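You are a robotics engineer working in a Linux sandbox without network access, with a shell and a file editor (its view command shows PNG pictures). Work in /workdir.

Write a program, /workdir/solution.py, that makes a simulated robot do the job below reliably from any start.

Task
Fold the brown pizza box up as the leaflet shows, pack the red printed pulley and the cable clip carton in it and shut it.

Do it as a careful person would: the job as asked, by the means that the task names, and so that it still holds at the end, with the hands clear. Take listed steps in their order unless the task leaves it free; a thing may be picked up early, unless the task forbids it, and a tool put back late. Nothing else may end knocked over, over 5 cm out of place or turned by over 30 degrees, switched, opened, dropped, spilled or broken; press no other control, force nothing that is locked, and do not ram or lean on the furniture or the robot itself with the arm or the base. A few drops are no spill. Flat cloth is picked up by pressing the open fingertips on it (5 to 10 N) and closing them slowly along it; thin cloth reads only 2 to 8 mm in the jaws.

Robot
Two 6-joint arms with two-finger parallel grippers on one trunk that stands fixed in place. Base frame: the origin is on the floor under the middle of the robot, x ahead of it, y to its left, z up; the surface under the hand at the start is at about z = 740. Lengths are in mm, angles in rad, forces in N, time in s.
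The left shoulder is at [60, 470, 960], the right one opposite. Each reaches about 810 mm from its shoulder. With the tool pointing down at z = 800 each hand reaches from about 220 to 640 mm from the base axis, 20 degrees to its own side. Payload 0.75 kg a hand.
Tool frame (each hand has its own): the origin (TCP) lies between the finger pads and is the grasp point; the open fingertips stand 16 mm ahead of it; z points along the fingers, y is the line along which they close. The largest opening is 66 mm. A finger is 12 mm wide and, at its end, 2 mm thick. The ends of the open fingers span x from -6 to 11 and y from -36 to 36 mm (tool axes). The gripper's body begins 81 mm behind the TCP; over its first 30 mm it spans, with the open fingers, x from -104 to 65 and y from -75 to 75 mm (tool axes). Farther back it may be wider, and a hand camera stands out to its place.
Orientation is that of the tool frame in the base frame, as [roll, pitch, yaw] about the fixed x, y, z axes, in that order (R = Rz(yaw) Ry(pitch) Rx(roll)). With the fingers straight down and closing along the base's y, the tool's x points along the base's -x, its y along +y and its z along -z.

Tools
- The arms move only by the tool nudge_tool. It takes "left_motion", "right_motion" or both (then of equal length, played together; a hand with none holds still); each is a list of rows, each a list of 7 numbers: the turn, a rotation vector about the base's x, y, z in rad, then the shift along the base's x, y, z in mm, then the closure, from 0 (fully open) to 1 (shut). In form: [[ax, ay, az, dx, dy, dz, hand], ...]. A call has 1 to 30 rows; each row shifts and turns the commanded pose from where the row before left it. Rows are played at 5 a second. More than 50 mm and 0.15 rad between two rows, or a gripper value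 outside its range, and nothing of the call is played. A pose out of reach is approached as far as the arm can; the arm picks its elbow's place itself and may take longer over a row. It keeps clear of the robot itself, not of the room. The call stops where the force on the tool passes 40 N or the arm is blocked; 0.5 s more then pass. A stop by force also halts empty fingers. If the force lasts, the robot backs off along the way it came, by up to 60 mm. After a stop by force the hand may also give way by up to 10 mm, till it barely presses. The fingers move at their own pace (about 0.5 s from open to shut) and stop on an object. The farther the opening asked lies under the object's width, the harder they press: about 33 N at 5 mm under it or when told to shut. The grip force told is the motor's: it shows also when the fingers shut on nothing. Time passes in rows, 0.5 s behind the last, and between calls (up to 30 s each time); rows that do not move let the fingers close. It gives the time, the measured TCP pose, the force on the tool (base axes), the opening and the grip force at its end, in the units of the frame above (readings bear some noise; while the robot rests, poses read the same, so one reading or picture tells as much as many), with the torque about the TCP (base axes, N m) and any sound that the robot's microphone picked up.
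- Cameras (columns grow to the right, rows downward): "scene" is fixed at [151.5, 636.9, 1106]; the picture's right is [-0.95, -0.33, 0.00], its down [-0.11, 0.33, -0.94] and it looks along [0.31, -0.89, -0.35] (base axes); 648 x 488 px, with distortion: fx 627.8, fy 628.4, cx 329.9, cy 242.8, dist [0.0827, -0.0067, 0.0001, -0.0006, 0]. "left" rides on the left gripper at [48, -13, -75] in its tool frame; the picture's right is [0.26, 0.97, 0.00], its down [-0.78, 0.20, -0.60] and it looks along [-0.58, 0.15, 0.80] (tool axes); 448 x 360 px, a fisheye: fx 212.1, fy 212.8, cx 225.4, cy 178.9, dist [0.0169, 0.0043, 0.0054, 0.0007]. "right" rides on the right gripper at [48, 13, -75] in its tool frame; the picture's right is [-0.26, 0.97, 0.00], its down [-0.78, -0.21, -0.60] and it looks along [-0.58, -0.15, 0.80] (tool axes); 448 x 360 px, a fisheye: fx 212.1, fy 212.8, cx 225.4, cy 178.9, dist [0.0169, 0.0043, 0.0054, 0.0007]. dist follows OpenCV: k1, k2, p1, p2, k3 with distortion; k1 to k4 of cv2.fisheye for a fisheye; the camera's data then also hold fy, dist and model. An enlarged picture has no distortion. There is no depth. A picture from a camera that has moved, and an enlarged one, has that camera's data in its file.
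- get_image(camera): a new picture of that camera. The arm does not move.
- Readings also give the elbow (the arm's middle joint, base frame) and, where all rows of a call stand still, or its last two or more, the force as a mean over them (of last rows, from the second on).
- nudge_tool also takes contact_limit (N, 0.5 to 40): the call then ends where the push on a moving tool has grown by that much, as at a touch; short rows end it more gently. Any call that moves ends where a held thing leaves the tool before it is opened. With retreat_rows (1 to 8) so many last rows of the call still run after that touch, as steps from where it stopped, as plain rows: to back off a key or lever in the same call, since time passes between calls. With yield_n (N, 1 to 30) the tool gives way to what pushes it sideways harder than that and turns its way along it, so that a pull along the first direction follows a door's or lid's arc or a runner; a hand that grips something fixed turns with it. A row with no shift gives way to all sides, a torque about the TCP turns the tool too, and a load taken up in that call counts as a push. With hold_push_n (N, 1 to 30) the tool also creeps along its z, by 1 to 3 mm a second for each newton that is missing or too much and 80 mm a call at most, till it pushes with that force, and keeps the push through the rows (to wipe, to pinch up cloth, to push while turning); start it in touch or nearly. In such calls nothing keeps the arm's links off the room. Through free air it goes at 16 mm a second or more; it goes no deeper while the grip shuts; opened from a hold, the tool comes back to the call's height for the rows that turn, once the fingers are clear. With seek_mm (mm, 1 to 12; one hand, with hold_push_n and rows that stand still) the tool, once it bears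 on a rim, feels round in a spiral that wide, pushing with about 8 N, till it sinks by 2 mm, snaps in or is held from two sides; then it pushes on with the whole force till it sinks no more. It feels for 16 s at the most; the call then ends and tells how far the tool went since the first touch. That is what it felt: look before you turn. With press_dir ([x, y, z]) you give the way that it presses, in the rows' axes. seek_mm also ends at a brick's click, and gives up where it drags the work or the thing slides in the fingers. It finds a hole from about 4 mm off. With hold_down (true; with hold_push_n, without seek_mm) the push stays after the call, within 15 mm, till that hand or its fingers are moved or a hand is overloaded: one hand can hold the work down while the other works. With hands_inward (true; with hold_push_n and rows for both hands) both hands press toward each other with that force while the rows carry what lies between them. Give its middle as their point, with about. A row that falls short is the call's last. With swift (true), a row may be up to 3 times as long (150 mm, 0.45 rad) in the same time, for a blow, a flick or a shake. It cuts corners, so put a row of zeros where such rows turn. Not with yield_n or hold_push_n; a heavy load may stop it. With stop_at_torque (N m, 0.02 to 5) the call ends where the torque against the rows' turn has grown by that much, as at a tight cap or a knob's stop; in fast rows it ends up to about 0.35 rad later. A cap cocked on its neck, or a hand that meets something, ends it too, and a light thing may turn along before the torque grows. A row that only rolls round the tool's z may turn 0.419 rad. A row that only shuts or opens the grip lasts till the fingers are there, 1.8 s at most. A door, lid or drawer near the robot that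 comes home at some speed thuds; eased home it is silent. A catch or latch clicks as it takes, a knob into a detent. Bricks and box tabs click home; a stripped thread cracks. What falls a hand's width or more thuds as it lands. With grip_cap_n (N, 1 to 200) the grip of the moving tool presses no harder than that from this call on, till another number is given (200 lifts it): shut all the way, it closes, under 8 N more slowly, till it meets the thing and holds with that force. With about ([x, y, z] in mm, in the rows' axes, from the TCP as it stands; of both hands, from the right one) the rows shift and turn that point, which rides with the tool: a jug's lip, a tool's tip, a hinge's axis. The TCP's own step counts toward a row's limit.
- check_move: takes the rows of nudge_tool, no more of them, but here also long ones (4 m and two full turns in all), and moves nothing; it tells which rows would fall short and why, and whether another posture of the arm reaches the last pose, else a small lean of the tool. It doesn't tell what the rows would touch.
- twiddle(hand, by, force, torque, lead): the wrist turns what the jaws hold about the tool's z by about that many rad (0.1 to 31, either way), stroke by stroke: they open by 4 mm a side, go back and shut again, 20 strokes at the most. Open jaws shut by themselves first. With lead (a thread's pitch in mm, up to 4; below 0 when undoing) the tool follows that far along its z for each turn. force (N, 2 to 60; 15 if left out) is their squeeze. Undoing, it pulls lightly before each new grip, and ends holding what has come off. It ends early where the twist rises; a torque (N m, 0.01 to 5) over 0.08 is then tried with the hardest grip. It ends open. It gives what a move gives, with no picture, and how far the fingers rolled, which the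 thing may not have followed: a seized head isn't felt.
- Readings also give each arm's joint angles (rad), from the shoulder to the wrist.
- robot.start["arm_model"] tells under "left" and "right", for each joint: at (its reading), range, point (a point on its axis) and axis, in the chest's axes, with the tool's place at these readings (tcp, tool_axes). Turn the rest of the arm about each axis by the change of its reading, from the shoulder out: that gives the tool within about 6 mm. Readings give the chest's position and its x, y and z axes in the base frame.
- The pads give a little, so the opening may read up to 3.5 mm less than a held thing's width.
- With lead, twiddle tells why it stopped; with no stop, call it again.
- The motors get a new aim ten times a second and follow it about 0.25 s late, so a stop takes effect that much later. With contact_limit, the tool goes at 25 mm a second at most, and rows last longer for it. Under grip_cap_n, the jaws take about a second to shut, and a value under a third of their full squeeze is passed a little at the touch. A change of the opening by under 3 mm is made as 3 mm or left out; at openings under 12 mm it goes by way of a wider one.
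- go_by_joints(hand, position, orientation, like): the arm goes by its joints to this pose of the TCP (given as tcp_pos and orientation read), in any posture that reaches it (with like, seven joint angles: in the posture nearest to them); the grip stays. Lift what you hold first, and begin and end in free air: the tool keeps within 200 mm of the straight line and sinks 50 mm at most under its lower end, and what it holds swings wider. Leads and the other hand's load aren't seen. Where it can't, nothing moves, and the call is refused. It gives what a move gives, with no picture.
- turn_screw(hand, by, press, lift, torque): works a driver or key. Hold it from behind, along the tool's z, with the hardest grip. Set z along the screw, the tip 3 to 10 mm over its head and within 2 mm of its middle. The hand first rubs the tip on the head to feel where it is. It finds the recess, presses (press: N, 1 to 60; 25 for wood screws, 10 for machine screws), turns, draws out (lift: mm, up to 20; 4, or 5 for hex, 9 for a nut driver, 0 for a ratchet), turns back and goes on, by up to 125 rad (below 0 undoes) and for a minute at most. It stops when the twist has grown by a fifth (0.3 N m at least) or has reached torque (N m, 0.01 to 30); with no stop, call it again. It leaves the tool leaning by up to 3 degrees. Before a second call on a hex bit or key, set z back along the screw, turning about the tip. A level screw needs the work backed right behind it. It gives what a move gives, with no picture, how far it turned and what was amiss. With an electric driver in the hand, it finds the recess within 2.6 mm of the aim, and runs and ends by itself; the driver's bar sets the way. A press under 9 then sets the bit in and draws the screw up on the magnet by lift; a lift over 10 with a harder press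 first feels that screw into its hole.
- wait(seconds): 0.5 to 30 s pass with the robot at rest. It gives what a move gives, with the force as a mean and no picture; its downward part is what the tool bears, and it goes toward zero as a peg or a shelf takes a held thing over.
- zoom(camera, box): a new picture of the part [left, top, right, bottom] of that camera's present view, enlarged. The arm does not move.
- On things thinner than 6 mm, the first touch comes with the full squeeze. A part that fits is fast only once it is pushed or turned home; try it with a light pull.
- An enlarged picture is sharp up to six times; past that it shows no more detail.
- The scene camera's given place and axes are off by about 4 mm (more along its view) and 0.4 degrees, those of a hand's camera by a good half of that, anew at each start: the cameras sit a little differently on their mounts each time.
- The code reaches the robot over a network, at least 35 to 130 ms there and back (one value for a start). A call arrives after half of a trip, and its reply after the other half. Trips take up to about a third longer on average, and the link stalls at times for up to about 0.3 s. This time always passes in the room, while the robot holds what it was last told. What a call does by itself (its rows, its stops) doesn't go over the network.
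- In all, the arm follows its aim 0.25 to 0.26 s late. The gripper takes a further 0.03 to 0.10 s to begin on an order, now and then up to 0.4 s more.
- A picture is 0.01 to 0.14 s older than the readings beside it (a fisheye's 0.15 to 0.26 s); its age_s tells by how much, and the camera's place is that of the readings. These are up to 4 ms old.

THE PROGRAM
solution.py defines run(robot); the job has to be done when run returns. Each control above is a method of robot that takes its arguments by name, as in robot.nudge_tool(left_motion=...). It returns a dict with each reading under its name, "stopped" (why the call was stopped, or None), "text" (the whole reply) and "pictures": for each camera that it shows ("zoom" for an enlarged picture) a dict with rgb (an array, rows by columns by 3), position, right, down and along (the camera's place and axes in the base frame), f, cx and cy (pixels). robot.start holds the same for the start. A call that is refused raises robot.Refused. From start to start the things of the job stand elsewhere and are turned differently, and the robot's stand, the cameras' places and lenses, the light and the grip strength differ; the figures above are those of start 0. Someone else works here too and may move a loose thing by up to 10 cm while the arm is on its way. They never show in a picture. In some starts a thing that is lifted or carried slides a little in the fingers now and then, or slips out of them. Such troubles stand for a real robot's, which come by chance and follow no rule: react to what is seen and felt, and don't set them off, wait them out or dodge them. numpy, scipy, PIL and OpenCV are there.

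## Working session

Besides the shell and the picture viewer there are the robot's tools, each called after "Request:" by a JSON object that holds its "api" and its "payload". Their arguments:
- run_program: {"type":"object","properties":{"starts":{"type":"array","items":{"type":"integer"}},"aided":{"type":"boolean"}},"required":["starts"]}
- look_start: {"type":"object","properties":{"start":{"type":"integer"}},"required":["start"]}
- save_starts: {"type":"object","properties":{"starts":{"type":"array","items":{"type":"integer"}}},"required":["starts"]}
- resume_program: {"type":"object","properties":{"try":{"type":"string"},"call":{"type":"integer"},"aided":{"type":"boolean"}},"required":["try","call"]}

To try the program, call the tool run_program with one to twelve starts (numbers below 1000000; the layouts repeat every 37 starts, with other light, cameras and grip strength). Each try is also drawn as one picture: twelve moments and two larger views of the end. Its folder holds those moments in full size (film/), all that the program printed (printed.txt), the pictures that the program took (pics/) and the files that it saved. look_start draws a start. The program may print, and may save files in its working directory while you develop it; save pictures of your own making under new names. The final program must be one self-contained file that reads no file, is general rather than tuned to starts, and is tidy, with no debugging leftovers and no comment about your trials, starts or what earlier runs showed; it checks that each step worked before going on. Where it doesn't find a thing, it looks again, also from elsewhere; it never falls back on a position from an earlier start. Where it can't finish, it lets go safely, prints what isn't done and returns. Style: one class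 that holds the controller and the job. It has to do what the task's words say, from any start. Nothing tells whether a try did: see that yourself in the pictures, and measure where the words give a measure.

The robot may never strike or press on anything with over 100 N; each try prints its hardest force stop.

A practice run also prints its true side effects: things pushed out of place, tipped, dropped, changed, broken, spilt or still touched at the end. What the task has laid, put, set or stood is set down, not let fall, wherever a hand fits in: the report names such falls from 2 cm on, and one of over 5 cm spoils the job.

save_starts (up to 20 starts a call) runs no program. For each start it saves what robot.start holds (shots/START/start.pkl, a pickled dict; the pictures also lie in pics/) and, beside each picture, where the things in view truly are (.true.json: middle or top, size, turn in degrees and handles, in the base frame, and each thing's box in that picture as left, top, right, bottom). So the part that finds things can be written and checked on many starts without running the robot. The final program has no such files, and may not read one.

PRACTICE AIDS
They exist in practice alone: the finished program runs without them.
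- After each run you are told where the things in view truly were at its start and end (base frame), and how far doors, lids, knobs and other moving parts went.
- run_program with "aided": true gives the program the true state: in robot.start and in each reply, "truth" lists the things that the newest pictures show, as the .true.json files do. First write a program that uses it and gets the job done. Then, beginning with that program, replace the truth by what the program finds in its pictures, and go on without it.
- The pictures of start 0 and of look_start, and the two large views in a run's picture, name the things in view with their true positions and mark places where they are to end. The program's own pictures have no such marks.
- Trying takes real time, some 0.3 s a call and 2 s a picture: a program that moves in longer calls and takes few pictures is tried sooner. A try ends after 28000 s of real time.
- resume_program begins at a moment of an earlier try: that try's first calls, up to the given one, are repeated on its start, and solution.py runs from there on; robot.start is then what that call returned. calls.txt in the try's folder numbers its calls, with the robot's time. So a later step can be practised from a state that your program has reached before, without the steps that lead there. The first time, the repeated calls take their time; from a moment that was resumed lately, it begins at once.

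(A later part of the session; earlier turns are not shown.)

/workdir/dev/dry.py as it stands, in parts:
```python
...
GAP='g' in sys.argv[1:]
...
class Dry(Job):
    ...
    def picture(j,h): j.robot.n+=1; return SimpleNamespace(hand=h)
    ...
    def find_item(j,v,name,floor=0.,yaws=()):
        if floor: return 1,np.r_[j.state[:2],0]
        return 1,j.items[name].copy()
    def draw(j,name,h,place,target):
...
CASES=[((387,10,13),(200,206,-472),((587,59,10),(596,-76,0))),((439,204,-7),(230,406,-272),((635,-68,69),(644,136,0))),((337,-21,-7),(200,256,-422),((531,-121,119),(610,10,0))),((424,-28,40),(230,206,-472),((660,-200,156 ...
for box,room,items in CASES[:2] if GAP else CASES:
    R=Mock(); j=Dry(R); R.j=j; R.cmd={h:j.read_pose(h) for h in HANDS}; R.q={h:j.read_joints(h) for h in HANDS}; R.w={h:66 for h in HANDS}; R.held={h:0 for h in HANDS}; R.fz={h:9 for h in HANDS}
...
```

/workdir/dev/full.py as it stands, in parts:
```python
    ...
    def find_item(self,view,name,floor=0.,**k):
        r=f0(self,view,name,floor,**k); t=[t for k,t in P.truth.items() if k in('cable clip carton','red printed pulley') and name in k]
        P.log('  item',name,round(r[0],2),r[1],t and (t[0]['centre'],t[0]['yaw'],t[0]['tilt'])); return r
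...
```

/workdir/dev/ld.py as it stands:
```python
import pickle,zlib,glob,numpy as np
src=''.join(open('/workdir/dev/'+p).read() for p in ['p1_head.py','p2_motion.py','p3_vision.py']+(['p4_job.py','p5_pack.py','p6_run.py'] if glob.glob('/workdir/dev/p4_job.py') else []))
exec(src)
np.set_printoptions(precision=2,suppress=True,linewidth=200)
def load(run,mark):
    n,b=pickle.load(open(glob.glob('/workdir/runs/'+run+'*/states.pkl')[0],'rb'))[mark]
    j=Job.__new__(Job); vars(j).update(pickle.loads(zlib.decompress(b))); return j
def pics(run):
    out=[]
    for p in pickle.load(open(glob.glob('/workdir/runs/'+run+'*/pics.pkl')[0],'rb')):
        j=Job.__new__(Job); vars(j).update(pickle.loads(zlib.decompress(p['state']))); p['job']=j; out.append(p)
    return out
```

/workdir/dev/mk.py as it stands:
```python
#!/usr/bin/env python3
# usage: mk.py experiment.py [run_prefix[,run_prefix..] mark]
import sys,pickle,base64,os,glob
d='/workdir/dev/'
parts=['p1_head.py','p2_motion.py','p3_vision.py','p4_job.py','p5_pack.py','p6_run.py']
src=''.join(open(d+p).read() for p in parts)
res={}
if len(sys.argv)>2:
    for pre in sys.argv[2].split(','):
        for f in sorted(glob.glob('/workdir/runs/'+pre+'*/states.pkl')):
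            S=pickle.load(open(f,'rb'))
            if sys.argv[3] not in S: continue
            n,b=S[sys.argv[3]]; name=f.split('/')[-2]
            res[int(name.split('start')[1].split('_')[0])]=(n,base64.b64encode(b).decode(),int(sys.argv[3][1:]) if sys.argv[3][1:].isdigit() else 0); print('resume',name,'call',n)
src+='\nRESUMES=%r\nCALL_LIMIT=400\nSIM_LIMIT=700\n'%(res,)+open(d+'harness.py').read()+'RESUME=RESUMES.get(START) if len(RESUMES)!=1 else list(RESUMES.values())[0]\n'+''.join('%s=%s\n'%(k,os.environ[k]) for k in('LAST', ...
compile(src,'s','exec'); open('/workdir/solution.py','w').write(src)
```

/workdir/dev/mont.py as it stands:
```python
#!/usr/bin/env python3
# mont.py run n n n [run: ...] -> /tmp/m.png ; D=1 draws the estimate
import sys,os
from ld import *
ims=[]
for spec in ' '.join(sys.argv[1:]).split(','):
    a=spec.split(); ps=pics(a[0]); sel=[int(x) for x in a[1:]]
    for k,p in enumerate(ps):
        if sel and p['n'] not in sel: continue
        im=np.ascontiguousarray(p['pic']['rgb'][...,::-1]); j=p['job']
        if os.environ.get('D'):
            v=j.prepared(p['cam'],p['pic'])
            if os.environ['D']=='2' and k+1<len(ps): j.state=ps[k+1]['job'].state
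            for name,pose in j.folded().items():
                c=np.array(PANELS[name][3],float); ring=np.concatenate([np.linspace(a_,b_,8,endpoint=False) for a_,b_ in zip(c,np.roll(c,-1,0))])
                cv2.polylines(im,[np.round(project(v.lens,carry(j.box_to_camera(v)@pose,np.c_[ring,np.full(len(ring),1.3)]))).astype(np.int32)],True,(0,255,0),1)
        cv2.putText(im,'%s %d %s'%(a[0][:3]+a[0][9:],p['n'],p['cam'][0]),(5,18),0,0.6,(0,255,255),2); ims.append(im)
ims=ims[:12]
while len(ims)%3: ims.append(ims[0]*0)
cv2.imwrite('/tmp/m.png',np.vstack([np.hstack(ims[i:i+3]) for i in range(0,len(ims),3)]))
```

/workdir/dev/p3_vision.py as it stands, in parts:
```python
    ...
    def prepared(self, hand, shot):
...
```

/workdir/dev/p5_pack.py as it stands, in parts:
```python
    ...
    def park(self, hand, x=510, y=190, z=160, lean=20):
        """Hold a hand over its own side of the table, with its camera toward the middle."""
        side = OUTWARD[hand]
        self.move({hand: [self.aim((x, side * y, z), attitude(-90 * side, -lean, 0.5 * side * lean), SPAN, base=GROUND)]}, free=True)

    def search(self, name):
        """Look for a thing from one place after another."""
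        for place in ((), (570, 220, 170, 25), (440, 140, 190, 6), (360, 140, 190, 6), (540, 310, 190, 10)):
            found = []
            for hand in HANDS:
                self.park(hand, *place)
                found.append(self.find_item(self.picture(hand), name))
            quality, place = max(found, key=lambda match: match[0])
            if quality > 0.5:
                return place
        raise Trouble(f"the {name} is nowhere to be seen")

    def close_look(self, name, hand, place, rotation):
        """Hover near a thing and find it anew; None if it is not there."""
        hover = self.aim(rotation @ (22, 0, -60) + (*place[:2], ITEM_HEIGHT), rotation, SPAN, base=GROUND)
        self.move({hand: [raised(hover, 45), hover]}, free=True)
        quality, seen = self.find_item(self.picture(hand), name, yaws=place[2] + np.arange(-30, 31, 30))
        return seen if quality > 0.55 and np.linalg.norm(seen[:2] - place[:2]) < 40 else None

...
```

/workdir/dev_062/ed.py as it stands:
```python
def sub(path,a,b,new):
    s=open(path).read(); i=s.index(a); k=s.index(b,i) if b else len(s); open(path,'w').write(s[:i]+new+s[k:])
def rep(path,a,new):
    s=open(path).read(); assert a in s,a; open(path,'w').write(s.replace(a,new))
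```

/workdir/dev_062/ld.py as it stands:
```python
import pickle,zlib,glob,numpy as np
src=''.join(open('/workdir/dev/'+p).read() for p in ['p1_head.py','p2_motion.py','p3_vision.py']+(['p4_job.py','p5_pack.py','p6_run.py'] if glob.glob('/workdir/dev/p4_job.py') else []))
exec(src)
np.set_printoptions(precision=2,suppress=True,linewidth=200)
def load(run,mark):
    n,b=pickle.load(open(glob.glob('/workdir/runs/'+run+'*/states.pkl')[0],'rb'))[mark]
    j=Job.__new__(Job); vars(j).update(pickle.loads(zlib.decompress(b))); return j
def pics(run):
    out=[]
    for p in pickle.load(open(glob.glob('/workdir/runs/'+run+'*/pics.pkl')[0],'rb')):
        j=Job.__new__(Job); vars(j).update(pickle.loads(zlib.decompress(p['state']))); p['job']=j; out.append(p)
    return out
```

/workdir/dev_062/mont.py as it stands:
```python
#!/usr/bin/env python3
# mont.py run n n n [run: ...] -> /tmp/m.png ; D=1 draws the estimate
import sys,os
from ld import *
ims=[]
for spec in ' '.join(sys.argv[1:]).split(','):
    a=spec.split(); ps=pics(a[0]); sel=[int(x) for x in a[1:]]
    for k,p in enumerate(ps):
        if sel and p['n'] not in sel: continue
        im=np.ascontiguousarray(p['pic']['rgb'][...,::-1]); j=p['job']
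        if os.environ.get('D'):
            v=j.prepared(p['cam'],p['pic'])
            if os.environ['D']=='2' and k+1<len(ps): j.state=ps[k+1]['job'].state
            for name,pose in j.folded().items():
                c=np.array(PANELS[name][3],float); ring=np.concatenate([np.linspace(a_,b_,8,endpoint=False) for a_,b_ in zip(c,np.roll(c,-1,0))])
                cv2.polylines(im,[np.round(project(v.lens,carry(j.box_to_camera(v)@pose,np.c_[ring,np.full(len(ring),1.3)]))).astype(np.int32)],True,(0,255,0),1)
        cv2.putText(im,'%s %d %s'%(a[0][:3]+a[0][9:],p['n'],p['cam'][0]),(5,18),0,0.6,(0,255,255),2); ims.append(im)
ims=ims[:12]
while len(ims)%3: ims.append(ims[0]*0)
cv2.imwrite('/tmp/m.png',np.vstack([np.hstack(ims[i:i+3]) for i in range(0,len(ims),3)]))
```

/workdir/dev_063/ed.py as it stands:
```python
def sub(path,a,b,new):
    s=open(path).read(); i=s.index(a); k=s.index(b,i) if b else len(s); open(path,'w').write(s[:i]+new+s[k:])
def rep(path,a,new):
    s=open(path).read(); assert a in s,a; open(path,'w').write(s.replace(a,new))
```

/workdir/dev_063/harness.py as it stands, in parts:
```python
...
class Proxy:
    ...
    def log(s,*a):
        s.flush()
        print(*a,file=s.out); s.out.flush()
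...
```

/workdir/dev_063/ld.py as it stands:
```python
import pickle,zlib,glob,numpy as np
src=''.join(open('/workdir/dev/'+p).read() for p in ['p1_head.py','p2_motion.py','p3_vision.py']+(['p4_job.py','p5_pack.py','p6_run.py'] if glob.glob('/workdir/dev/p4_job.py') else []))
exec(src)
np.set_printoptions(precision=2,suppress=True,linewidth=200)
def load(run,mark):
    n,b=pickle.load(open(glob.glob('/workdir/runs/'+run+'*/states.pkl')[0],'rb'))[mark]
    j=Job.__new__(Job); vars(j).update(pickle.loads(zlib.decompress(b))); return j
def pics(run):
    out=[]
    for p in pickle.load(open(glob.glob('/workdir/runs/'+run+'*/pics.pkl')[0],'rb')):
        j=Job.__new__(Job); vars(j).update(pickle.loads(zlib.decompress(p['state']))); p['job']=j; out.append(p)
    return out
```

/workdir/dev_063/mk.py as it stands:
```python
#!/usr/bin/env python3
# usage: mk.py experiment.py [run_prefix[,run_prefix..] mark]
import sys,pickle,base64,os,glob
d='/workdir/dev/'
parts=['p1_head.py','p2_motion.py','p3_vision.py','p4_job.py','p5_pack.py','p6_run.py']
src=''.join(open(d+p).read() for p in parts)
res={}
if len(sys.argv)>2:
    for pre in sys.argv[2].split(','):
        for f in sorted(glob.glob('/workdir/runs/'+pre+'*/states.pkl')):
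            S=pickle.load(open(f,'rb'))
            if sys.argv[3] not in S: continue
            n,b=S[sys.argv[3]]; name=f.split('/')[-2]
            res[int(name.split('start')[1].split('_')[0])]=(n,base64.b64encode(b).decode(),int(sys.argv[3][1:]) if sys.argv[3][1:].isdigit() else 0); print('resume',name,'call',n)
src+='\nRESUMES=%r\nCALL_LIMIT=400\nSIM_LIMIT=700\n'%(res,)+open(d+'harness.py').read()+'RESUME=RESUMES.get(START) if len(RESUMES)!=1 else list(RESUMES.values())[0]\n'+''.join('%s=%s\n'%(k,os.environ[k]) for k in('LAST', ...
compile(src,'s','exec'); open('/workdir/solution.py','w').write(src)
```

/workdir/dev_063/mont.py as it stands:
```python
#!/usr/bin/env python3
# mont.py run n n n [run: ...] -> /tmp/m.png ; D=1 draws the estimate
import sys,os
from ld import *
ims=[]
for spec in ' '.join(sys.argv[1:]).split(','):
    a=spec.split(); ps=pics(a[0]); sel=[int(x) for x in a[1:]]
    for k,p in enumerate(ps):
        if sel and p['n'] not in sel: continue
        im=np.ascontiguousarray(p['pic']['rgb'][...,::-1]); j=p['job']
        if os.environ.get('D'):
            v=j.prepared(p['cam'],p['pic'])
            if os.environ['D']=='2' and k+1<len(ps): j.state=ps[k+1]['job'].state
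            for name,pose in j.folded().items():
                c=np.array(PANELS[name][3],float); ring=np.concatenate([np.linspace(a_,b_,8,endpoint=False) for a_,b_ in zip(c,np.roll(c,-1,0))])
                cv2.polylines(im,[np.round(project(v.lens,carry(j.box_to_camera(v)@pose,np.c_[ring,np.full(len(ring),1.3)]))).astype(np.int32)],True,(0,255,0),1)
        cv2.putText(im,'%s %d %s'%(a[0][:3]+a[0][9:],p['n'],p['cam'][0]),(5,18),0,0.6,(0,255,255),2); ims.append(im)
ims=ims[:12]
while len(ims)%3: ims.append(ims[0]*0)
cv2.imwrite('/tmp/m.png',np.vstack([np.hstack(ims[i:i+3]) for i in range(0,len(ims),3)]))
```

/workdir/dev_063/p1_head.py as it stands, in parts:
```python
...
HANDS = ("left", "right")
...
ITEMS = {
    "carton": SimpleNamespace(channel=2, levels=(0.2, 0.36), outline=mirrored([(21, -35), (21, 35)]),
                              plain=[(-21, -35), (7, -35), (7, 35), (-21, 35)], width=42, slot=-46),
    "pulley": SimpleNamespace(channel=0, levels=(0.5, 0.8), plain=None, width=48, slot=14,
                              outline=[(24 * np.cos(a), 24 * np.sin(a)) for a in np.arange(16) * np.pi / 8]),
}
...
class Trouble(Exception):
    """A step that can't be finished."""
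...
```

```bash
cd /workdir; grep -E "^==|item|Error|!!|fit|judged" runs/072_start42/log.txt | cut -c1-120 | head -90
```

```text
== mark s11 call 300
== step 11 pack the carton
  fit l 0.89 [388.6 149.3   1.3] FW=89 WT=83 IW=97 BW=46 LID=12 FL=56 nS=91 nFE=90 nBE=96 nW=106 fS=90 fFE=90 fBE=95 fW=
  fit l 0.89 [342.5   4.3 -89.3] FW=89 WT=83 IW=97 BW=46 LID=12 FL=56 nS=91 nFE=90 nBE=96 nW=106 fS=90 fFE=90 fBE=95 fW=
  item carton 0.73 [ 561.6 -122.5  105. ] ([551.0, -111.0, 748.0], 16.0, 0)
  item carton 0.67 [ 557.5 -106.   105. ] ([551.0, -111.0, 748.0], 16.0, 0)
  item carton 0.72 [ 555.1 -107.4  105. ] ([551.0, -111.0, 748.0], 16.0, 0)
  item carton 0.84 [ 513.8 -143.4  105. ] ([512.0, -146.0, 748.0], 16.0, 0)
  item carton 0.84 [ 514.3 -142.8  105. ] ([512.0, -146.0, 748.0], 16.0, 0)
!! TROUBLE pack carton: dropped on purpose
  fit l 0.92 [347.4  -0.7 -89.8] FW=89 WT=83 IW=97 BW=46 LID=12 FL=56 nS=91 nFE=90 nBE=96 nW=106 fS=90 fFE=89 fBE=95 fW=
  fit r 0.74 [343.9   5.6 -90.6] FW=89 WT=83 IW=97 BW=46 LID=12 FL=56 nS=91 nFE=89 nBE=96 nW=106 fS=90 fFE=89 fBE=95 fW=
  judged 0 cover 0.40
  item carton 0.0 None ([296.0, -42.0, 751.0], -3.0, 0)
  item carton 0.0 None ([296.0, -42.0, 751.0], -3.0, 0)
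  item carton 0.0 None ([296.0, -42.0, 751.0], -3.0, 0)
  item carton 0.0 None ([296.0, -42.0, 751.0], -3.0, 0)
  item carton 0.0 None ([296.0, -42.0, 751.0], -3.0, 0)
  item carton 0.0 None ([296.0, -42.0, 751.0], -3.0, 0)
  item carton 0.44 [300.3 -55.2  86.2] ([296.0, -42.0, 751.0], -3.0, 0)
  item carton 0.11 [301.7   8.1 201. ] ([296.0, -42.0, 751.0], -3.0, 0)
  item carton 0.21 [300.6 -48.5  90. ] ([296.0, -42.0, 751.0], -3.0, 0)
  item carton 0.0 None ([296.0, -42.0, 751.0], -3.0, 0)
!! TROUBLE pack carton: the carton is nowhere to be seen
  fit l 0.93 [343.8   2.1 -90.5] FW=89 WT=83 IW=97 BW=46 LID=12 FL=56 nS=91 nFE=89 nBE=96 nW=106 fS=90 fFE=89 fBE=95 fW=
  fit r 0.83 [342.9   8.6 -90.6] FW=89 WT=83 IW=97 BW=46 LID=12 FL=55 nS=91 nFE=89 nBE=96 nW=106 fS=90 fFE=89 fBE=95 fW=
  judged 0 cover 0.40
  item carton 0.0 None ([296.0, -42.0, 751.0], -3.0, 0)
  item carton 0.0 None ([296.0, -42.0, 751.0], -3.0, 0)
  item carton 0.0 None ([296.0, -42.0, 751.0], -3.0, 0)
  item carton 0.0 None ([296.0, -42.0, 751.0], -3.0, 0)
  item carton 0.0 None ([296.0, -42.0, 751.0], -3.0, 0)
  item carton 0.0 None ([296.0, -42.0, 751.0], -3.0, 0)
  item carton 0.36 [299.7 -51.8  85.5] ([296.0, -42.0, 751.0], -3.0, 0)
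  item carton 0.1 [301.5   6.4 199.5] ([296.0, -42.0, 751.0], -3.0, 0)
  item carton 0.24 [295.9 -48.   83.2] ([296.0, -42.0, 751.0], -3.0, 0)
  item carton 0.0 None ([296.0, -42.0, 751.0], -3.0, 0)
!! TROUBLE pack carton: the carton is nowhere to be seen
  fit l 0.97 [343.2   5.3 -90.4] FW=89 WT=83 IW=97 BW=46 LID=12 FL=55 nS=91 nFE=89 nBE=96 nW=106 fS=90 fFE=89 fBE=95 fW=
  fit r 0.91 [342.3  10.4 -90.5] FW=89 WT=83 IW=97 BW=46 LID=12 FL=55 nS=91 nFE=89 nBE=96 nW=106 fS=90 fFE=89 fBE=95 fW=
  judged 0 cover 0.42
  item carton 0.0 None ([296.0, -42.0, 751.0], -3.0, 0)
  item carton 0.0 None ([296.0, -42.0, 751.0], -3.0, 0)
  item carton 0.0 None ([296.0, -42.0, 751.0], -3.0, 0)
  item carton 0.0 None ([296.0, -42.0, 751.0], -3.0, 0)
  item carton 0.0 None ([296.0, -42.0, 751.0], -3.0, 0)
  item carton 0.0 None ([296.0, -42.0, 751.0], -3.0, 0)
  item carton 0.42 [301.5 -50.3  87. ] ([296.0, -42.0, 751.0], -3.0, 0)
  item carton 0.19 [297.9 -14.2 279.8] ([296.0, -42.0, 751.0], -3.0, 0)
  item carton 0.22 [293.1 -46.9  81. ] ([296.0, -42.0, 751.0], -3.0, 0)
  item carton 0.0 None ([296.0, -42.0, 751.0], -3.0, 0)
!! TROUBLE pack carton: the carton is nowhere to be seen
!! TROUBLE EXC Trouble('the carton is nowhere to be seen')
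```

```bash
cd /workdir/dev; grep -E "pic" ../runs/072_start42/log.txt | cut -c1-14 | head -20 | tr '\n' ' '; python3 - <<'E'
from ld import *
ps=pics('072_start42'); print([p['n'] for p in ps[:20]])
import os
os.system('python3 mont.py "072_start42 %s"'%' '.join(str(p['n']) for p in ps[7:9]+ps[13:17]))
E
```

```text
#303 pic left  #310 pic left  #313 pic left  #316 pic right #319 pic right #326 pic right #329 pic right #343 pic left  #344 pic right #347 pic left  #350 pic right #353 pic left  #356 pic right #359 pic left  #362 pic right #365 pic left  #368 pic right #371 pic left  #374 pic right #381 pic left  [303, 310, 313, 316, 319, 326, 329, 343, 344, 347, 350, 353, 356, 359, 362, 365, 368, 371, 374, 381]
```

View /tmp/m.png

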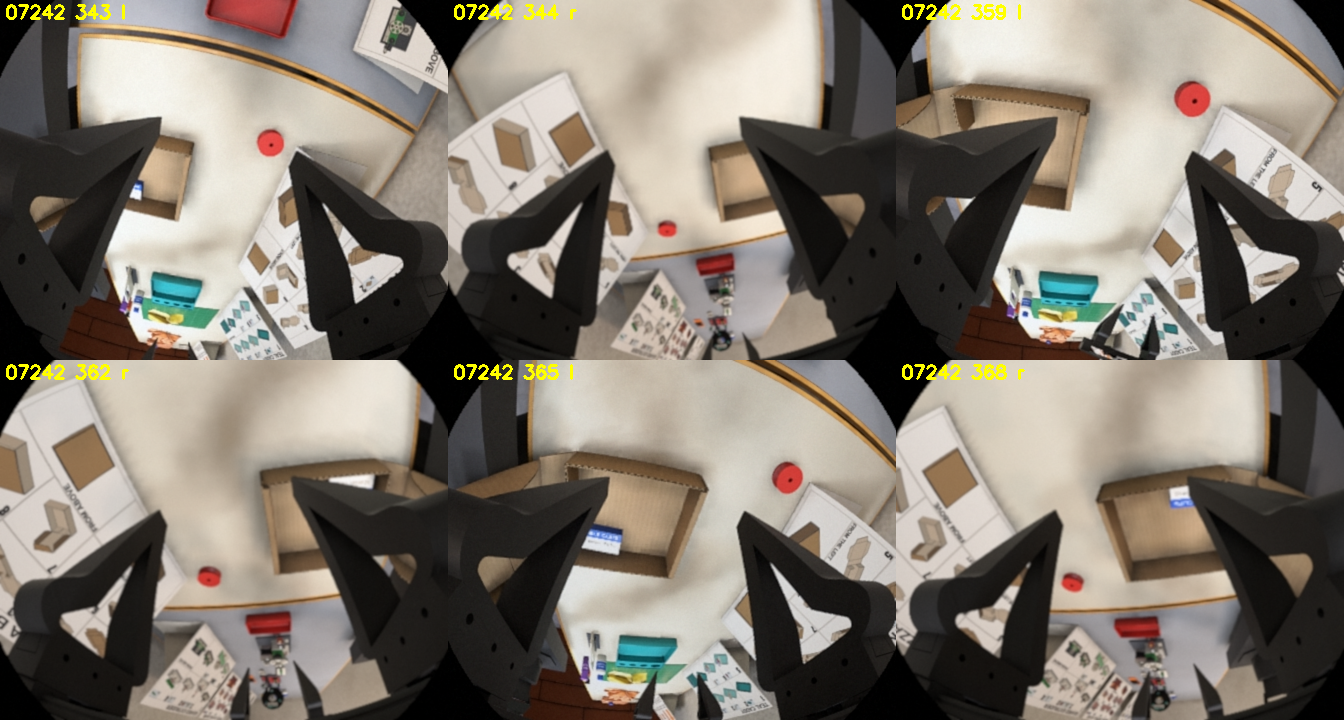

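```bash
cd /workdir/dev; python3 - <<'E'
from ed import *
P='p5_pack.py'
sub(P,'    def search(','    def close_look','''    def search(self, name):
        """Look for a thing from one place after another, also in the box."""
        for place in ((), (self.state[0], -30, 120, 8), (570, 220, 170, 25), (440, 140, 190, 6), (360, 200, 190, 6), (540, 310, 190, 10)):
            found = []
            for hand in HANDS:
                self.park(hand, *place)
                found.append(self.find_item(self.picture(hand), name))
                if place:
                    self.park(hand)
            quality, place = max(found, key=lambda match: match[0])
            if quality > 0.5:
                return place
        raise Trouble(f"the {name} is nowhere to be seen")

''')
rep('dry.py','''        return 1,j.items[name].copy()''','''        j.k=getattr(j,'k',0)+1
        return (0.1 if 'S' in sys.argv and j.k<11 else 1),j.items[name].copy()''')
rep('dry.py','CASES[:2] if GAP','CASES[-1:] if "S" in sys.argv else CASES[:2] if GAP')
E
python3 dry.py g S;  DROP=1 ./mk.py full.py 063_start42 s11
```

```text
(387, 10, 13) calls 357 time 545
    fold_wall/fold_up/crack gap 7 ('finger', 'cam')
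    fold_wall/fold_up/bend gap 8 ('finger', 'cam')
    fold_back_ears/fold_ears/sweep_ear gap 19 ('bracket', 'cam')
    fold_front gap 18 ('finger', 'cam')
    fold_wing/fold_up/crack gap 3 ('bracket', 'cam')
    fold_wing/fold_up/let_go gap 19 ('bracket', 'cam')
    fold_wing/fold_up/bend gap 9 ('bracket', 'cam')
    fold_flap/fold_up/crack gap 12 ('rail', 'finger')
    fold_flap/fold_up/bend gap 17 ('rail', 'finger')
resume 063_start42 call 300
```

Request:
{"api": "resume_program", "payload": {"try": "063_start42", "call": 300, "aided": true}}

```text
start 42: the program ran to its end; ended at 777 s after 250 calls; force stops 0; side effects: order clips was dropped, not set down; cable clip carton was let fall 7 cm into its place; picture: runs/073_start42/film.png
truly, at the start (base frame, mm): brown pizza box middle [385.0, 95.0, 741.0], turned 174.0 degrees; red printed pulley middle [557.0, 130.0, 748.0], turned -78.0 degrees; brown pizza box inside top [385.0, 93.0, 743.0], turned 174.0 degrees; cable clip carton middle [542.0, -111.0, 748.0], turned 17.0 degrees; bed cleaner bottle middle [300.0, -640.0, 789.0], turned -90.0 degrees; purple bed glue middle [237.0, -685.0, 787.0], turned -90.0 degrees; red oil bottle middle [237.0, -750.0, 784.0], turned -90.0 degrees; orange dusting brush middle [237.0, -815.0, 782.0], turned -90.0 degrees; teal caddy middle [445.0, -541.0, 757.0], turned -90.0 degrees; white carrying handle middle [275.0, -495.0, 790.0], turned 0.0 degrees; brown pizza box front wall middle [397.0, 205.0, 741.0], turned to -0.0 degrees (shut 90.0, open 0.0); brown pizza box wall top middle [400.0, 233.0, 741.0], turned to -0.0 degrees (shut 90.0, open 0.0); brown pizza box right front ear middle [292.0, 218.0, 741.0], turned to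 -0.0 degrees (shut 90.0, open 0.0); brown pizza box inner wall middle [403.0, 260.0, 741.0], turned to 0.0 degrees (shut 90.0, open 0.0); grey handle holder middle [275.0, -495.0, 750.0], turned -90.0 degrees; brown pizza box right side middle [280.0, 106.0, 741.0], turned to 0.0 degrees (shut 90.0, open 0.0)
truly, at the end (base frame, mm): brown pizza box middle [334.0, 10.0, 741.0], turned 90.0 degrees; red printed pulley middle [557.0, 130.0, 748.0], turned -78.0 degrees; brown pizza box inside top [333.0, 10.0, 743.0], turned 90.0 degrees; cable clip carton middle [293.0, -40.0, 751.0], turned -2.0 degrees; brown pizza box left back ear middle [253.0, -44.0, 767.0], turned to 94.4 degrees (shut 90.0, open 0.0); brown pizza box left side middle [334.0, -72.0, 766.0], turned to 88.8 degrees (shut 90.0, open 0.0); brown pizza box left lid wing middle [183.0, -62.0, 857.0], turned to 102.1 degrees (shut 90.0, open 0.0); brown pizza box back wall middle [230.0, 10.0, 759.0], turned to 43.7 degrees (shut 90.0, open 0.0); brown pizza box lid middle [169.0, 11.0, 845.0], turned to 14.4 degrees (shut 90.0, open 0.0); brown pizza box right back ear middle [254.0, 64.0, 766.0], turned to 95.2 degrees (shut 90.0, open 0.0); brown pizza box wall top middle [418.0, 9.0, 791.0], turned to 81.8 degrees (shut 90.0, open 0.0); brown pizza box inner wall middle [414.0, 9.0, 767.0], turned to 97.3 degrees (shut 90.0, open 0.0); brown pizza box front wall middle [421.0, 9.0, 766.0], turned to 89.5 degrees (shut 90.0, open 0.0); brown pizza box right lid wing middle [184.0, 83.0, 857.0], turned to 102.5 degrees (shut 90.0, open 0.0); brown pizza box right side middle [335.0, 91.0, 766.0], turned to 89.8 degrees (shut 90.0, open 0.0); brown pizza box lid flap middle [134.0, 11.0, 932.0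], turned to 55.6 degrees (shut 90.0, open 0.0)
truly, parts that move: brown pizza box front wall turns from 90 (shut) to 0 (open) degrees: -0 at the start, -0 to 89.8 on the way, 89.5 at the end; brown pizza box wall top turns from 90 (shut) to 0 (open) degrees: -0 at the start, -0 to 82.5 on the way, 81.8 at the end; brown pizza box right front ear turns from 90 (shut) to 0 (open) degrees: -0 at the start, -0 to 89.6 on the way, 89.6 at the end; brown pizza box inner wall turns from 90 (shut) to 0 (open) degrees: 0 at the start, 0 to 98.5 on the way, 97.3 at the end; brown pizza box right side turns from 90 (shut) to 0 (open) degrees: 0 at the start, 0 to 89.8 on the way, 89.8 at the end; brown pizza box lid flap turns from 90 (shut) to 0 (open) degrees: 55.6 at the start, 55.6 to 55.6 on the way, 55.6 at the end; brown pizza box left side turns from 90 (shut) to 0 (open) degrees: 88.8 at the start, 88.8 to 88.8 on the way, 88.8 at the end; brown pizza box left back ear turns from 90 (shut) to 0 (open) degrees: 95.2 at the start, 94.4 to 95.2 on the way, 94.4 at the end
pack carton: dropped on purpose
EXC Watchdog('limit')
```

```bash
cd /workdir; grep -E "^==|item|Error|!!|judged" runs/073_start42/log.txt | cut -c1-120 | head -70
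```

```text
== mark s11 call 300
== step 11 pack the carton
  item carton 0.75 [ 561.2 -124.   102. ] ([551.0, -111.0, 748.0], 16.0, 0)
  item carton 0.64 [ 557.1 -105.6  105.8] ([551.0, -111.0, 748.0], 16.0, 0)
  item carton 0.72 [ 554.7 -107.4  105. ] ([551.0, -111.0, 748.0], 16.0, 0)
  item carton 0.83 [ 514.  -143.9  105. ] ([512.0, -147.0, 748.0], 16.0, 0)
  item carton 0.85 [ 514.6 -143.8  105. ] ([512.0, -147.0, 748.0], 16.0, 0)
!! TROUBLE pack carton: dropped on purpose
  judged 0 cover 0.40
  item carton 0.0 None ([293.0, -40.0, 751.0], -2.0, 0)
  item carton 0.0 None ([293.0, -40.0, 751.0], -2.0, 0)
  item carton 0.29 [301.  -17.2 264. ] ([293.0, -40.0, 751.0], -2.0, 0)
  item carton 0.35 [287.4 -39.7  88.5] ([293.0, -40.0, 751.0], -2.0, 0)
  item carton 0.0 None ([293.0, -40.0, 751.0], -2.0, 0)
  item carton 0.0 None ([293.0, -40.0, 751.0], -2.0, 0)
  item carton 0.0 None ([293.0, -40.0, 751.0], -2.0, 0)
  item carton 0.0 None ([293.0, -40.0, 751.0], -2.0, 0)
  item carton 0.65 [298.1 -56.5  90. ] ([293.0, -40.0, 751.0], -2.0, 0)
  item carton 0.18 [295.9 -41.2  90. ] ([293.0, -40.0, 751.0], -2.0, 0)
  item carton 0.48 [297.6 -41.6  90. ] ([293.0, -40.0, 751.0], -2.0, 0)
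  item carton 0.0 None ([293.0, -40.0, 751.0], -2.0, 0)
  item carton 0.0 None ([293.0, -40.0, 751.0], -2.0, 0)
  item carton 0.32 [302.1 -16.9 261. ] ([293.0, -40.0, 751.0], -2.0, 0)
  item carton 0.13 [266.9 -43.1 100.5] ([293.0, -40.0, 751.0], -2.0, 0)
  item carton 0.0 None ([293.0, -40.0, 751.0], -2.0, 0)
  item carton 0.0 None ([293.0, -40.0, 751.0], -2.0, 0)
  item carton 0.0 None ([293.0, -40.0, 751.0], -2.0, 0)
  item carton 0.0 None ([293.0, -40.0, 751.0], -2.0, 0)
  item carton 0.63 [297.5 -55.7  87. ] ([293.0, -40.0, 751.0], -2.0, 0)
  item carton 0.17 [297.2 -41.3  90. ] ([293.0, -40.0, 751.0], -2.0, 0)
  item carton 0.49 [296.5 -40.9  87.8] ([293.0, -40.0, 751.0], -2.0, 0)
  item carton 0.0 None ([293.0, -40.0, 751.0], -2.0, 0)
  item carton 0.0 None ([293.0, -40.0, 751.0], -2.0, 0)
  item carton 0.32 [300.6 -17.8 264.8] ([293.0, -40.0, 751.0], -2.0, 0)
  item carton 0.14 [265.5 -43.9 100.5] ([293.0, -40.0, 751.0], -2.0, 0)
  item carton 0.0 None ([293.0, -40.0, 751.0], -2.0, 0)
  item carton 0.0 None ([293.0, -40.0, 751.0], -2.0, 0)
  item carton 0.0 None ([293.0, -40.0, 751.0], -2.0, 0)
  item carton 0.0 None ([293.0, -40.0, 751.0], -2.0, 0)
  item carton 0.64 [297.9 -55.6  90. ] ([293.0, -40.0, 751.0], -2.0, 0)
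  item carton 0.17 [294.5 -40.5  90. ] ([293.0, -40.0, 751.0], -2.0, 0)
  item carton 0.52 [296.9 -41.1  87. ] ([293.0, -40.0, 751.0], -2.0, 0)
  item carton 0.0 None ([293.0, -40.0, 751.0], -2.0, 0)
  item carton 0.0 None ([293.0, -40.0, 751.0], -2.0, 0)
  item carton 0.33 [301.  -17.5 264. ] ([293.0, -40.0, 751.0], -2.0, 0)
  item carton 0.15 [266.2 -44.5 100.5] ([293.0, -40.0, 751.0], -2.0, 0)
  item carton 0.0 None ([293.0, -40.0, 751.0], -2.0, 0)
  item carton 0.0 None ([293.0, -40.0, 751.0], -2.0, 0)
  item carton 0.0 None ([293.0, -40.0, 751.0], -2.0, 0)
  item carton 0.0 None ([293.0, -40.0, 751.0], -2.0, 0)
  item carton 0.62 [298.1 -55.2  87.8] ([293.0, -40.0, 751.0], -2.0, 0)
  item carton 0.15 [292.1 -40.4  90. ] ([293.0, -40.0, 751.0], -2.0, 0)
  item carton 0.53 [297.1 -40.8  87.8] ([293.0, -40.0, 751.0], -2.0, 0)
  item carton 0.0 None ([293.0, -40.0, 751.0], -2.0, 0)
  item carton 0.0 None ([293.0, -40.0, 751.0], -2.0, 0)
  item carton 0.36 [297.  -48.4  83.2] ([293.0, -40.0, 751.0], -2.0, 0)
  item carton 0.38 [288.3 -39.6  88.5] ([293.0, -40.0, 751.0], -2.0, 0)
  item carton 0.0 None ([293.0, -40.0, 751.0], -2.0, 0)
  item carton 0.0 None ([293.0, -40.0, 751.0], -2.0, 0)
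  item carton 0.0 None ([293.0, -40.0, 751.0], -2.0, 0)
  item carton 0.0 None ([293.0, -40.0, 751.0], -2.0, 0)
  item carton 0.6 [298.8 -55.7  90. ] ([293.0, -40.0, 751.0], -2.0, 0)
  item carton 0.17 [297.4 -41.5  90. ] ([293.0, -40.0, 751.0], -2.0, 0)
  item carton 0.51 [296.9 -41.   87.8] ([293.0, -40.0, 751.0], -2.0, 0)
    found.append(self.find_item(self.picture(hand), name))
!! TROUBLE EXC Watchdog('limit')
```

```bash
cd /workdir/dev; cat > t30.py <<'E'
from ld import *
ps=pics('073_start42'); ims=[];ev=[]
for p in [ps[i] for i in (11,12,21)]:
    j=p['job']; view=j.prepared(p['cam'],p['pic']); item=ITEMS['carton']
    balanced = view.rgb / np.median(view.rgb[view.rgb[..., 2] >= np.percentile(view.rgb[..., 2], 85)], 0)
    tint = np.log(balanced[..., item.channel] / np.delete(balanced, item.channel, 2).max(2))
    colour = np.clip((cv2.GaussianBlur(tint, (0, 0), 0.7) - item.levels[0]) / np.ptp(item.levels), 0, 1)* (balanced.max(2) > 0.2)
    ims.append(p['pic']['rgb'][...,::-1]); ev.append(np.dstack([colour*255,view.usable*90,view.usable*90]).astype(np.uint8)); print(p['n'],j.find_item(view,'carton'))
cv2.imwrite('/tmp/m.png',np.vstack([np.hstack(ims),np.hstack(ev)]))
E
python3 t30.py
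```

```text
353 (np.float64(0.2941772263837037), array([301. , -17.2, 264. ]))
357 (np.float64(0.3495318399180224), array([287.38, -39.71,  88.5 ]))
391 (0.0, None)
```

View /tmp/m.png

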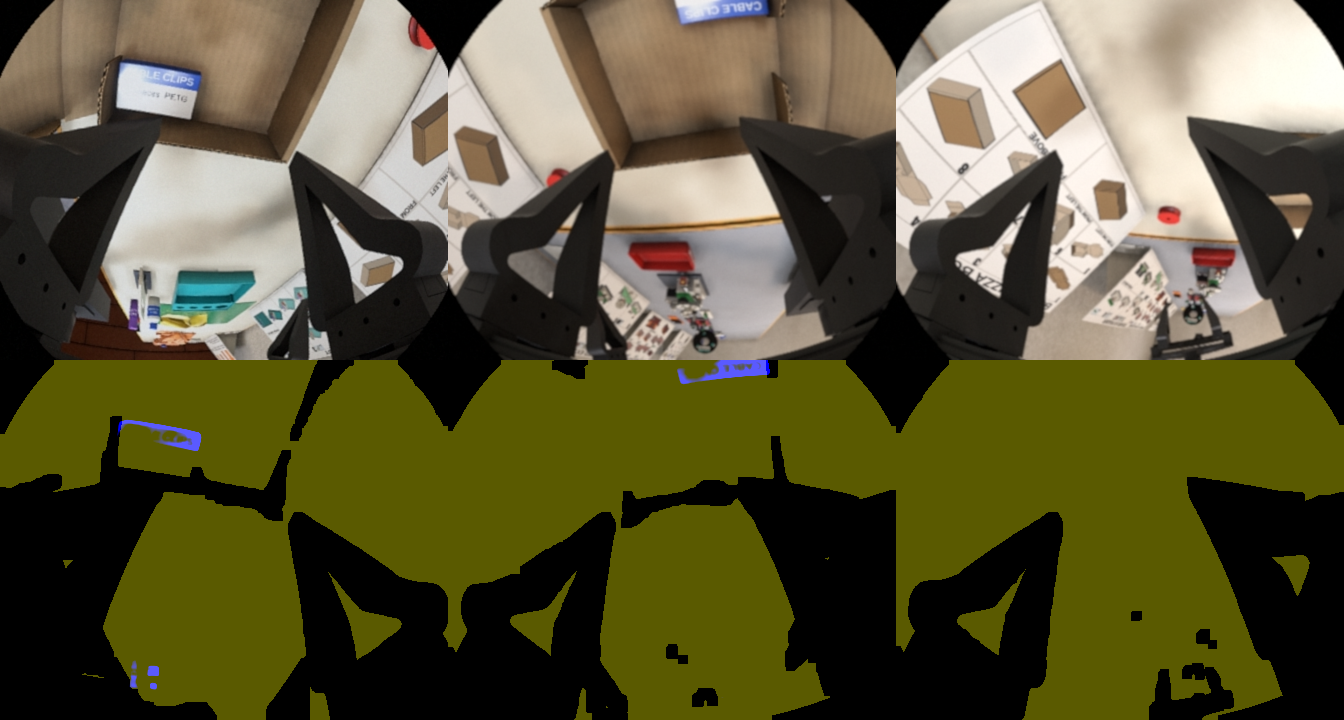

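```bash
cd /workdir/dev; cat t16.py | head -40; for r in ../runs/06[23]_start*; do echo -n "${r: -11} "; grep -E "^  item" $r/log.txt | awk '{printf "%s%s ", substr($2,1,1),$3}'; echo; done
```

```text
# item finder on saved pictures: quality of true and false finds
from ld import *
import sys,re
from multiprocessing import Pool
def one(run):
    log=open(glob.glob('/workdir/runs/'+run+'*/log.txt')[0]).read()
    want={int(m.group(1)):m.group(2) for m in re.finditer(r'#(\d+) pic[^\n]*\n  item (\w+)',log)}
    out=[];T={}
    for p in pics(run):
        for t in p['truth'] or []: T[t['name']]=t
        if p['n'] not in want or len(out)>22: continue
        name=want[p['n']]; j=p['job']; v=j.prepared(p['cam'],p['pic'])
        t=T['cable clip carton' if name=='carton' else 'red printed pulley']; c=np.array(t['centre'])
        q,pl=j.find_item(v,name,2.6 if c[2]>750 else 0.)
        err=np.linalg.norm(pl[:2]-c[:2]) if pl is not None else 999
        out.append('%s%d:%.2f%s'%(name[0],p['n'],q,'' if err<12 else '(%d)'%err))
    return run[3:]+' '+' '.join(out)
if __name__=='__main__':
    with Pool(8) as P: print('\n'.join(P.map(one,[f.split('/')[-1] for f in sorted(glob.glob('/workdir/runs/%s*'%sys.argv[1]))])))
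062_start10 c0.72 c0.72 c0.87 c0.88 c0.62 p0.84 p0.76 p0.93 p0.89 p0.9 p0.66 
062_start11 c0.76 c0.79 c0.61 c0.84 c0.78 c0.76 c0.78 c0.75 c0.84 c0.85 c0.75 p0.82 p0.75 p0.84 p0.79 p0.77 p0.05 p0.79 p0.76 p0.83 p0.89 p0.84 
062_start12 c0.76 c0.88 c0.84 c0.62 c0.75 c0.72 p0.8 p0.68 p0.83 p0.9 p0.65 p0.93 p0.94 p0.82 
062_start13 c0.8 c0.79 c0.75 c0.88 c0.88 c0.62 p0.85 p0.74 p0.92 p0.89 p0.9 p0.71 
062_start14 c0.75 c0.63 c0.82 c0.88 c0.86 c0.51 p0.78 p0.75 p0.87 p0.89 p0.92 p0.73 
062_start15 
062_start16 c0.54 c0.89 c0.85 c0.86 c0.86 c0.86 p0.85 p0.64 p0.85 p0.79 p0.84 p0.76 
062_start17 
062_start18 c0.67 c0.84 c0.87 c0.85 c0.83 c0.81 p0.88 p0.68 p0.81 p0.85 p0.84 p0.86 
062_start19 c0.67 c0.46 c0.76 c0.81 c0.72 c0.53 p0.9 p0.65 p0.91 p0.9 p0.92 p0.74 
063_start11 c0.78 c0.77 c0.78 c0.88 c0.87 c0.75 p0.8 p0.75 p0.9 p0.92 p0.92 p0.9 
063_start12 c0.75 c0.87 c0.85 c0.65 c0.67 c0.83 p0.8 p0.69 p0.9 p0.94 p0.93 p0.73 
063_start15 c0.7 c0.78 c0.82 c0.85 c0.86 c0.59 p0.89 p0.58 p0.92 p0.92 p0.93 p0.71 
063_start17 c0.83 c0.59 c0.71 c0.74 c0.3 c0.76 c0.88 c0.87 c0.87 p0.83 p0.75 p0.9 p0.92 p0.92 p0.9 
063_start37 c0.79 c0.82 c0.82 c0.84 c0.82 c0.65 p0.79 p0.71 p0.9 p0.92 p0.92 p0.69 
063_start38 c0.73 c0.83 c0.82 c0.88 c0.88 c0.6 p0.77 p0.82 p0.92 p0.94 p0.94 p0.87 
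063_start39 c0.87 c0.73 c0.89 c0.88 c0.88 c0.6 p0.73 p0.75 p0.89 p0.9 p0.92 p0.69 
063_start40 c0.88 c0.41 c0.87 c0.89 c0.89 c0.81 p0.78 p0.87 p0.92 p0.92 p0.92 p0.91 
063_start41 c0.84 c0.65 c0.77 c0.87 c0.88 c0.64 p0.84 p0.68 p0.9 p0.9 p0.9 p0.91 
063_start42 
063_start43 c0.62 c0.83 c0.84 c0.86 c0.85 c0.84 p0.8 p0.64 p0.91 p0.93 p0.94 p0.77 
063_start44 c0.81 c0.84 c0.19 c0.84 c0.82 c0.93 c0.85 c0.81 c0.91 c0.86 c0.81 c0.87 c0.86 c0.81 c0.83 
```

```bash
cd /workdir/dev; python3 - <<'E'
from ed import *
P='p3_vision.py'
rep(P,'''        colour = np.clip((cv2.GaussianBlur(tint, (0, 0), 0.7) - item.levels[0]) / np.ptp(item.levels), 0, 1)
''','''        glare = np.interp(balanced[..., item.channel], [0.85, 1.0], [1.0, 2.0])
        colour = np.clip((cv2.GaussianBlur(tint * glare, (0, 0), 0.7) - item.levels[0]) / np.ptp(item.levels), 0, 1)
''')
E
sed -i 's/Pool(8)/Pool(2)/' t16.py; python3 t16.py 063; python3 t16.py 073; python3 t16.py 062_start1[249]
```

```text
_start11 c316:0.73 c319:0.80 c322:0.71 c329:0.87 c332:0.86 c341:0.87(30) p345:0.83 p348:0.78 p351:0.90 p359:0.92 p362:0.92 p371:0.93
_start12 c324:0.77 c327:0.88 c330:0.86 c337:0.87 c340:0.87 c349:0.85(29) p353:0.81 p356:0.69 p359:0.90 p367:0.94 p370:0.93 p379:0.95
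_start15 c330:0.78 c333:0.77 c336:0.83 c343:0.85 c346:0.86 c355:0.69 p359:0.89 p362:0.59 p365:0.92 p372:0.92 p375:0.93 p384:0.92
_start17 c330:0.69 c333:0.65 c336:0.69 c361:0.75 c364:0.56 c367:0.73 c377:0.76(25) c380:0.87 c389:0.79(26) p393:0.87 p396:0.81 p399:0.90 p406:0.92 p409:0.92 p418:0.94
_start37 c326:0.82 c329:0.85 c332:0.83 c339:0.86 c342:0.86 c351:0.88 p355:0.83 p358:0.77 p361:0.90 p369:0.92 p372:0.92 p381:0.93
_start38 c323:0.70 c326:0.85 c329:0.80 c336:0.88 c339:0.87 c348:0.74 p372:0.81 p375:0.84 p378:0.92 p385:0.94 p388:0.94 p397:0.92
_start39 c319:0.88 c322:0.76 c325:0.88 c332:0.86 c335:0.80(29) c344:0.74(32) p348:0.75(14) p351:0.76 p354:0.89 p363:0.90 p366:0.92 p375:0.92
_start40 c317:0.87(12) c320:0.59 c323:0.89 c330:0.88 c333:0.89 c342:0.83(26) p346:0.80 p349:0.89 p352:0.92 p359:0.92 p362:0.92 p371:0.95
_start41 c356:0.86 c359:0.66 c362:0.76 c370:0.88 c373:0.88 c382:0.86 p386:0.85 p389:0.71(16) p392:0.90 p399:0.90 p402:0.90 p411:0.92
_start42 
_start43 c317:0.65 c320:0.86 c323:0.84 c331:0.87 c334:0.87 c343:0.86(31) p347:0.80 p350:0.64 p353:0.91 p361:0.93 p364:0.94 p373:0.95
_start44 c320:0.84 c323:0.84 c326:0.20 c329:0.86 c332:0.81 c335:0.90 c351:0.86 c354:0.82 c357:0.88 c373:0.85 c376:0.81 c379:0.84(13) c395:0.85 c398:0.81 c401:0.79(18)
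_start42 c313:0.86(18) c316:0.64 c319:0.73 c326:0.83 c329:0.85 c347:0.00(999) c350:0.00(999) c353:0.56 c357:0.45 c361:0.00(999) c365:0.00(999) c369:0.00(999) c373:0.00(999) c377:0.73(15) c381:0.32(29) c385:0.49 c388:0.00(999) c391:0.00(999) c394:0.54 c398:0.36 c402:0.00(999) c406:0.00(999) c410:0.00(999)
_start12 c310:0.76(14) c312:0.89 c314:0.85 c320:0.84 c322:0.85 c330:0.85(29) p333:0.81(12) p335:0.68 p337:0.84 p376:0.91 p378:0.65(13) p380:0.93 p382:0.94 p390:0.96
_start14 c281:0.73 c283:0.72 c285:0.80 c291:0.88 c293:0.87 c301:0.61(28) p304:0.85 p306:0.81 p308:0.90 p316:0.89 p318:0.92 p326:0.89
_start19 c313:0.67 c315:0.61 c317:0.75 c324:0.87 c326:0.85 c334:0.58(29) p337:0.93 p339:0.74 p341:0.92 p347:0.90 p349:0.92 p357:0.93
```

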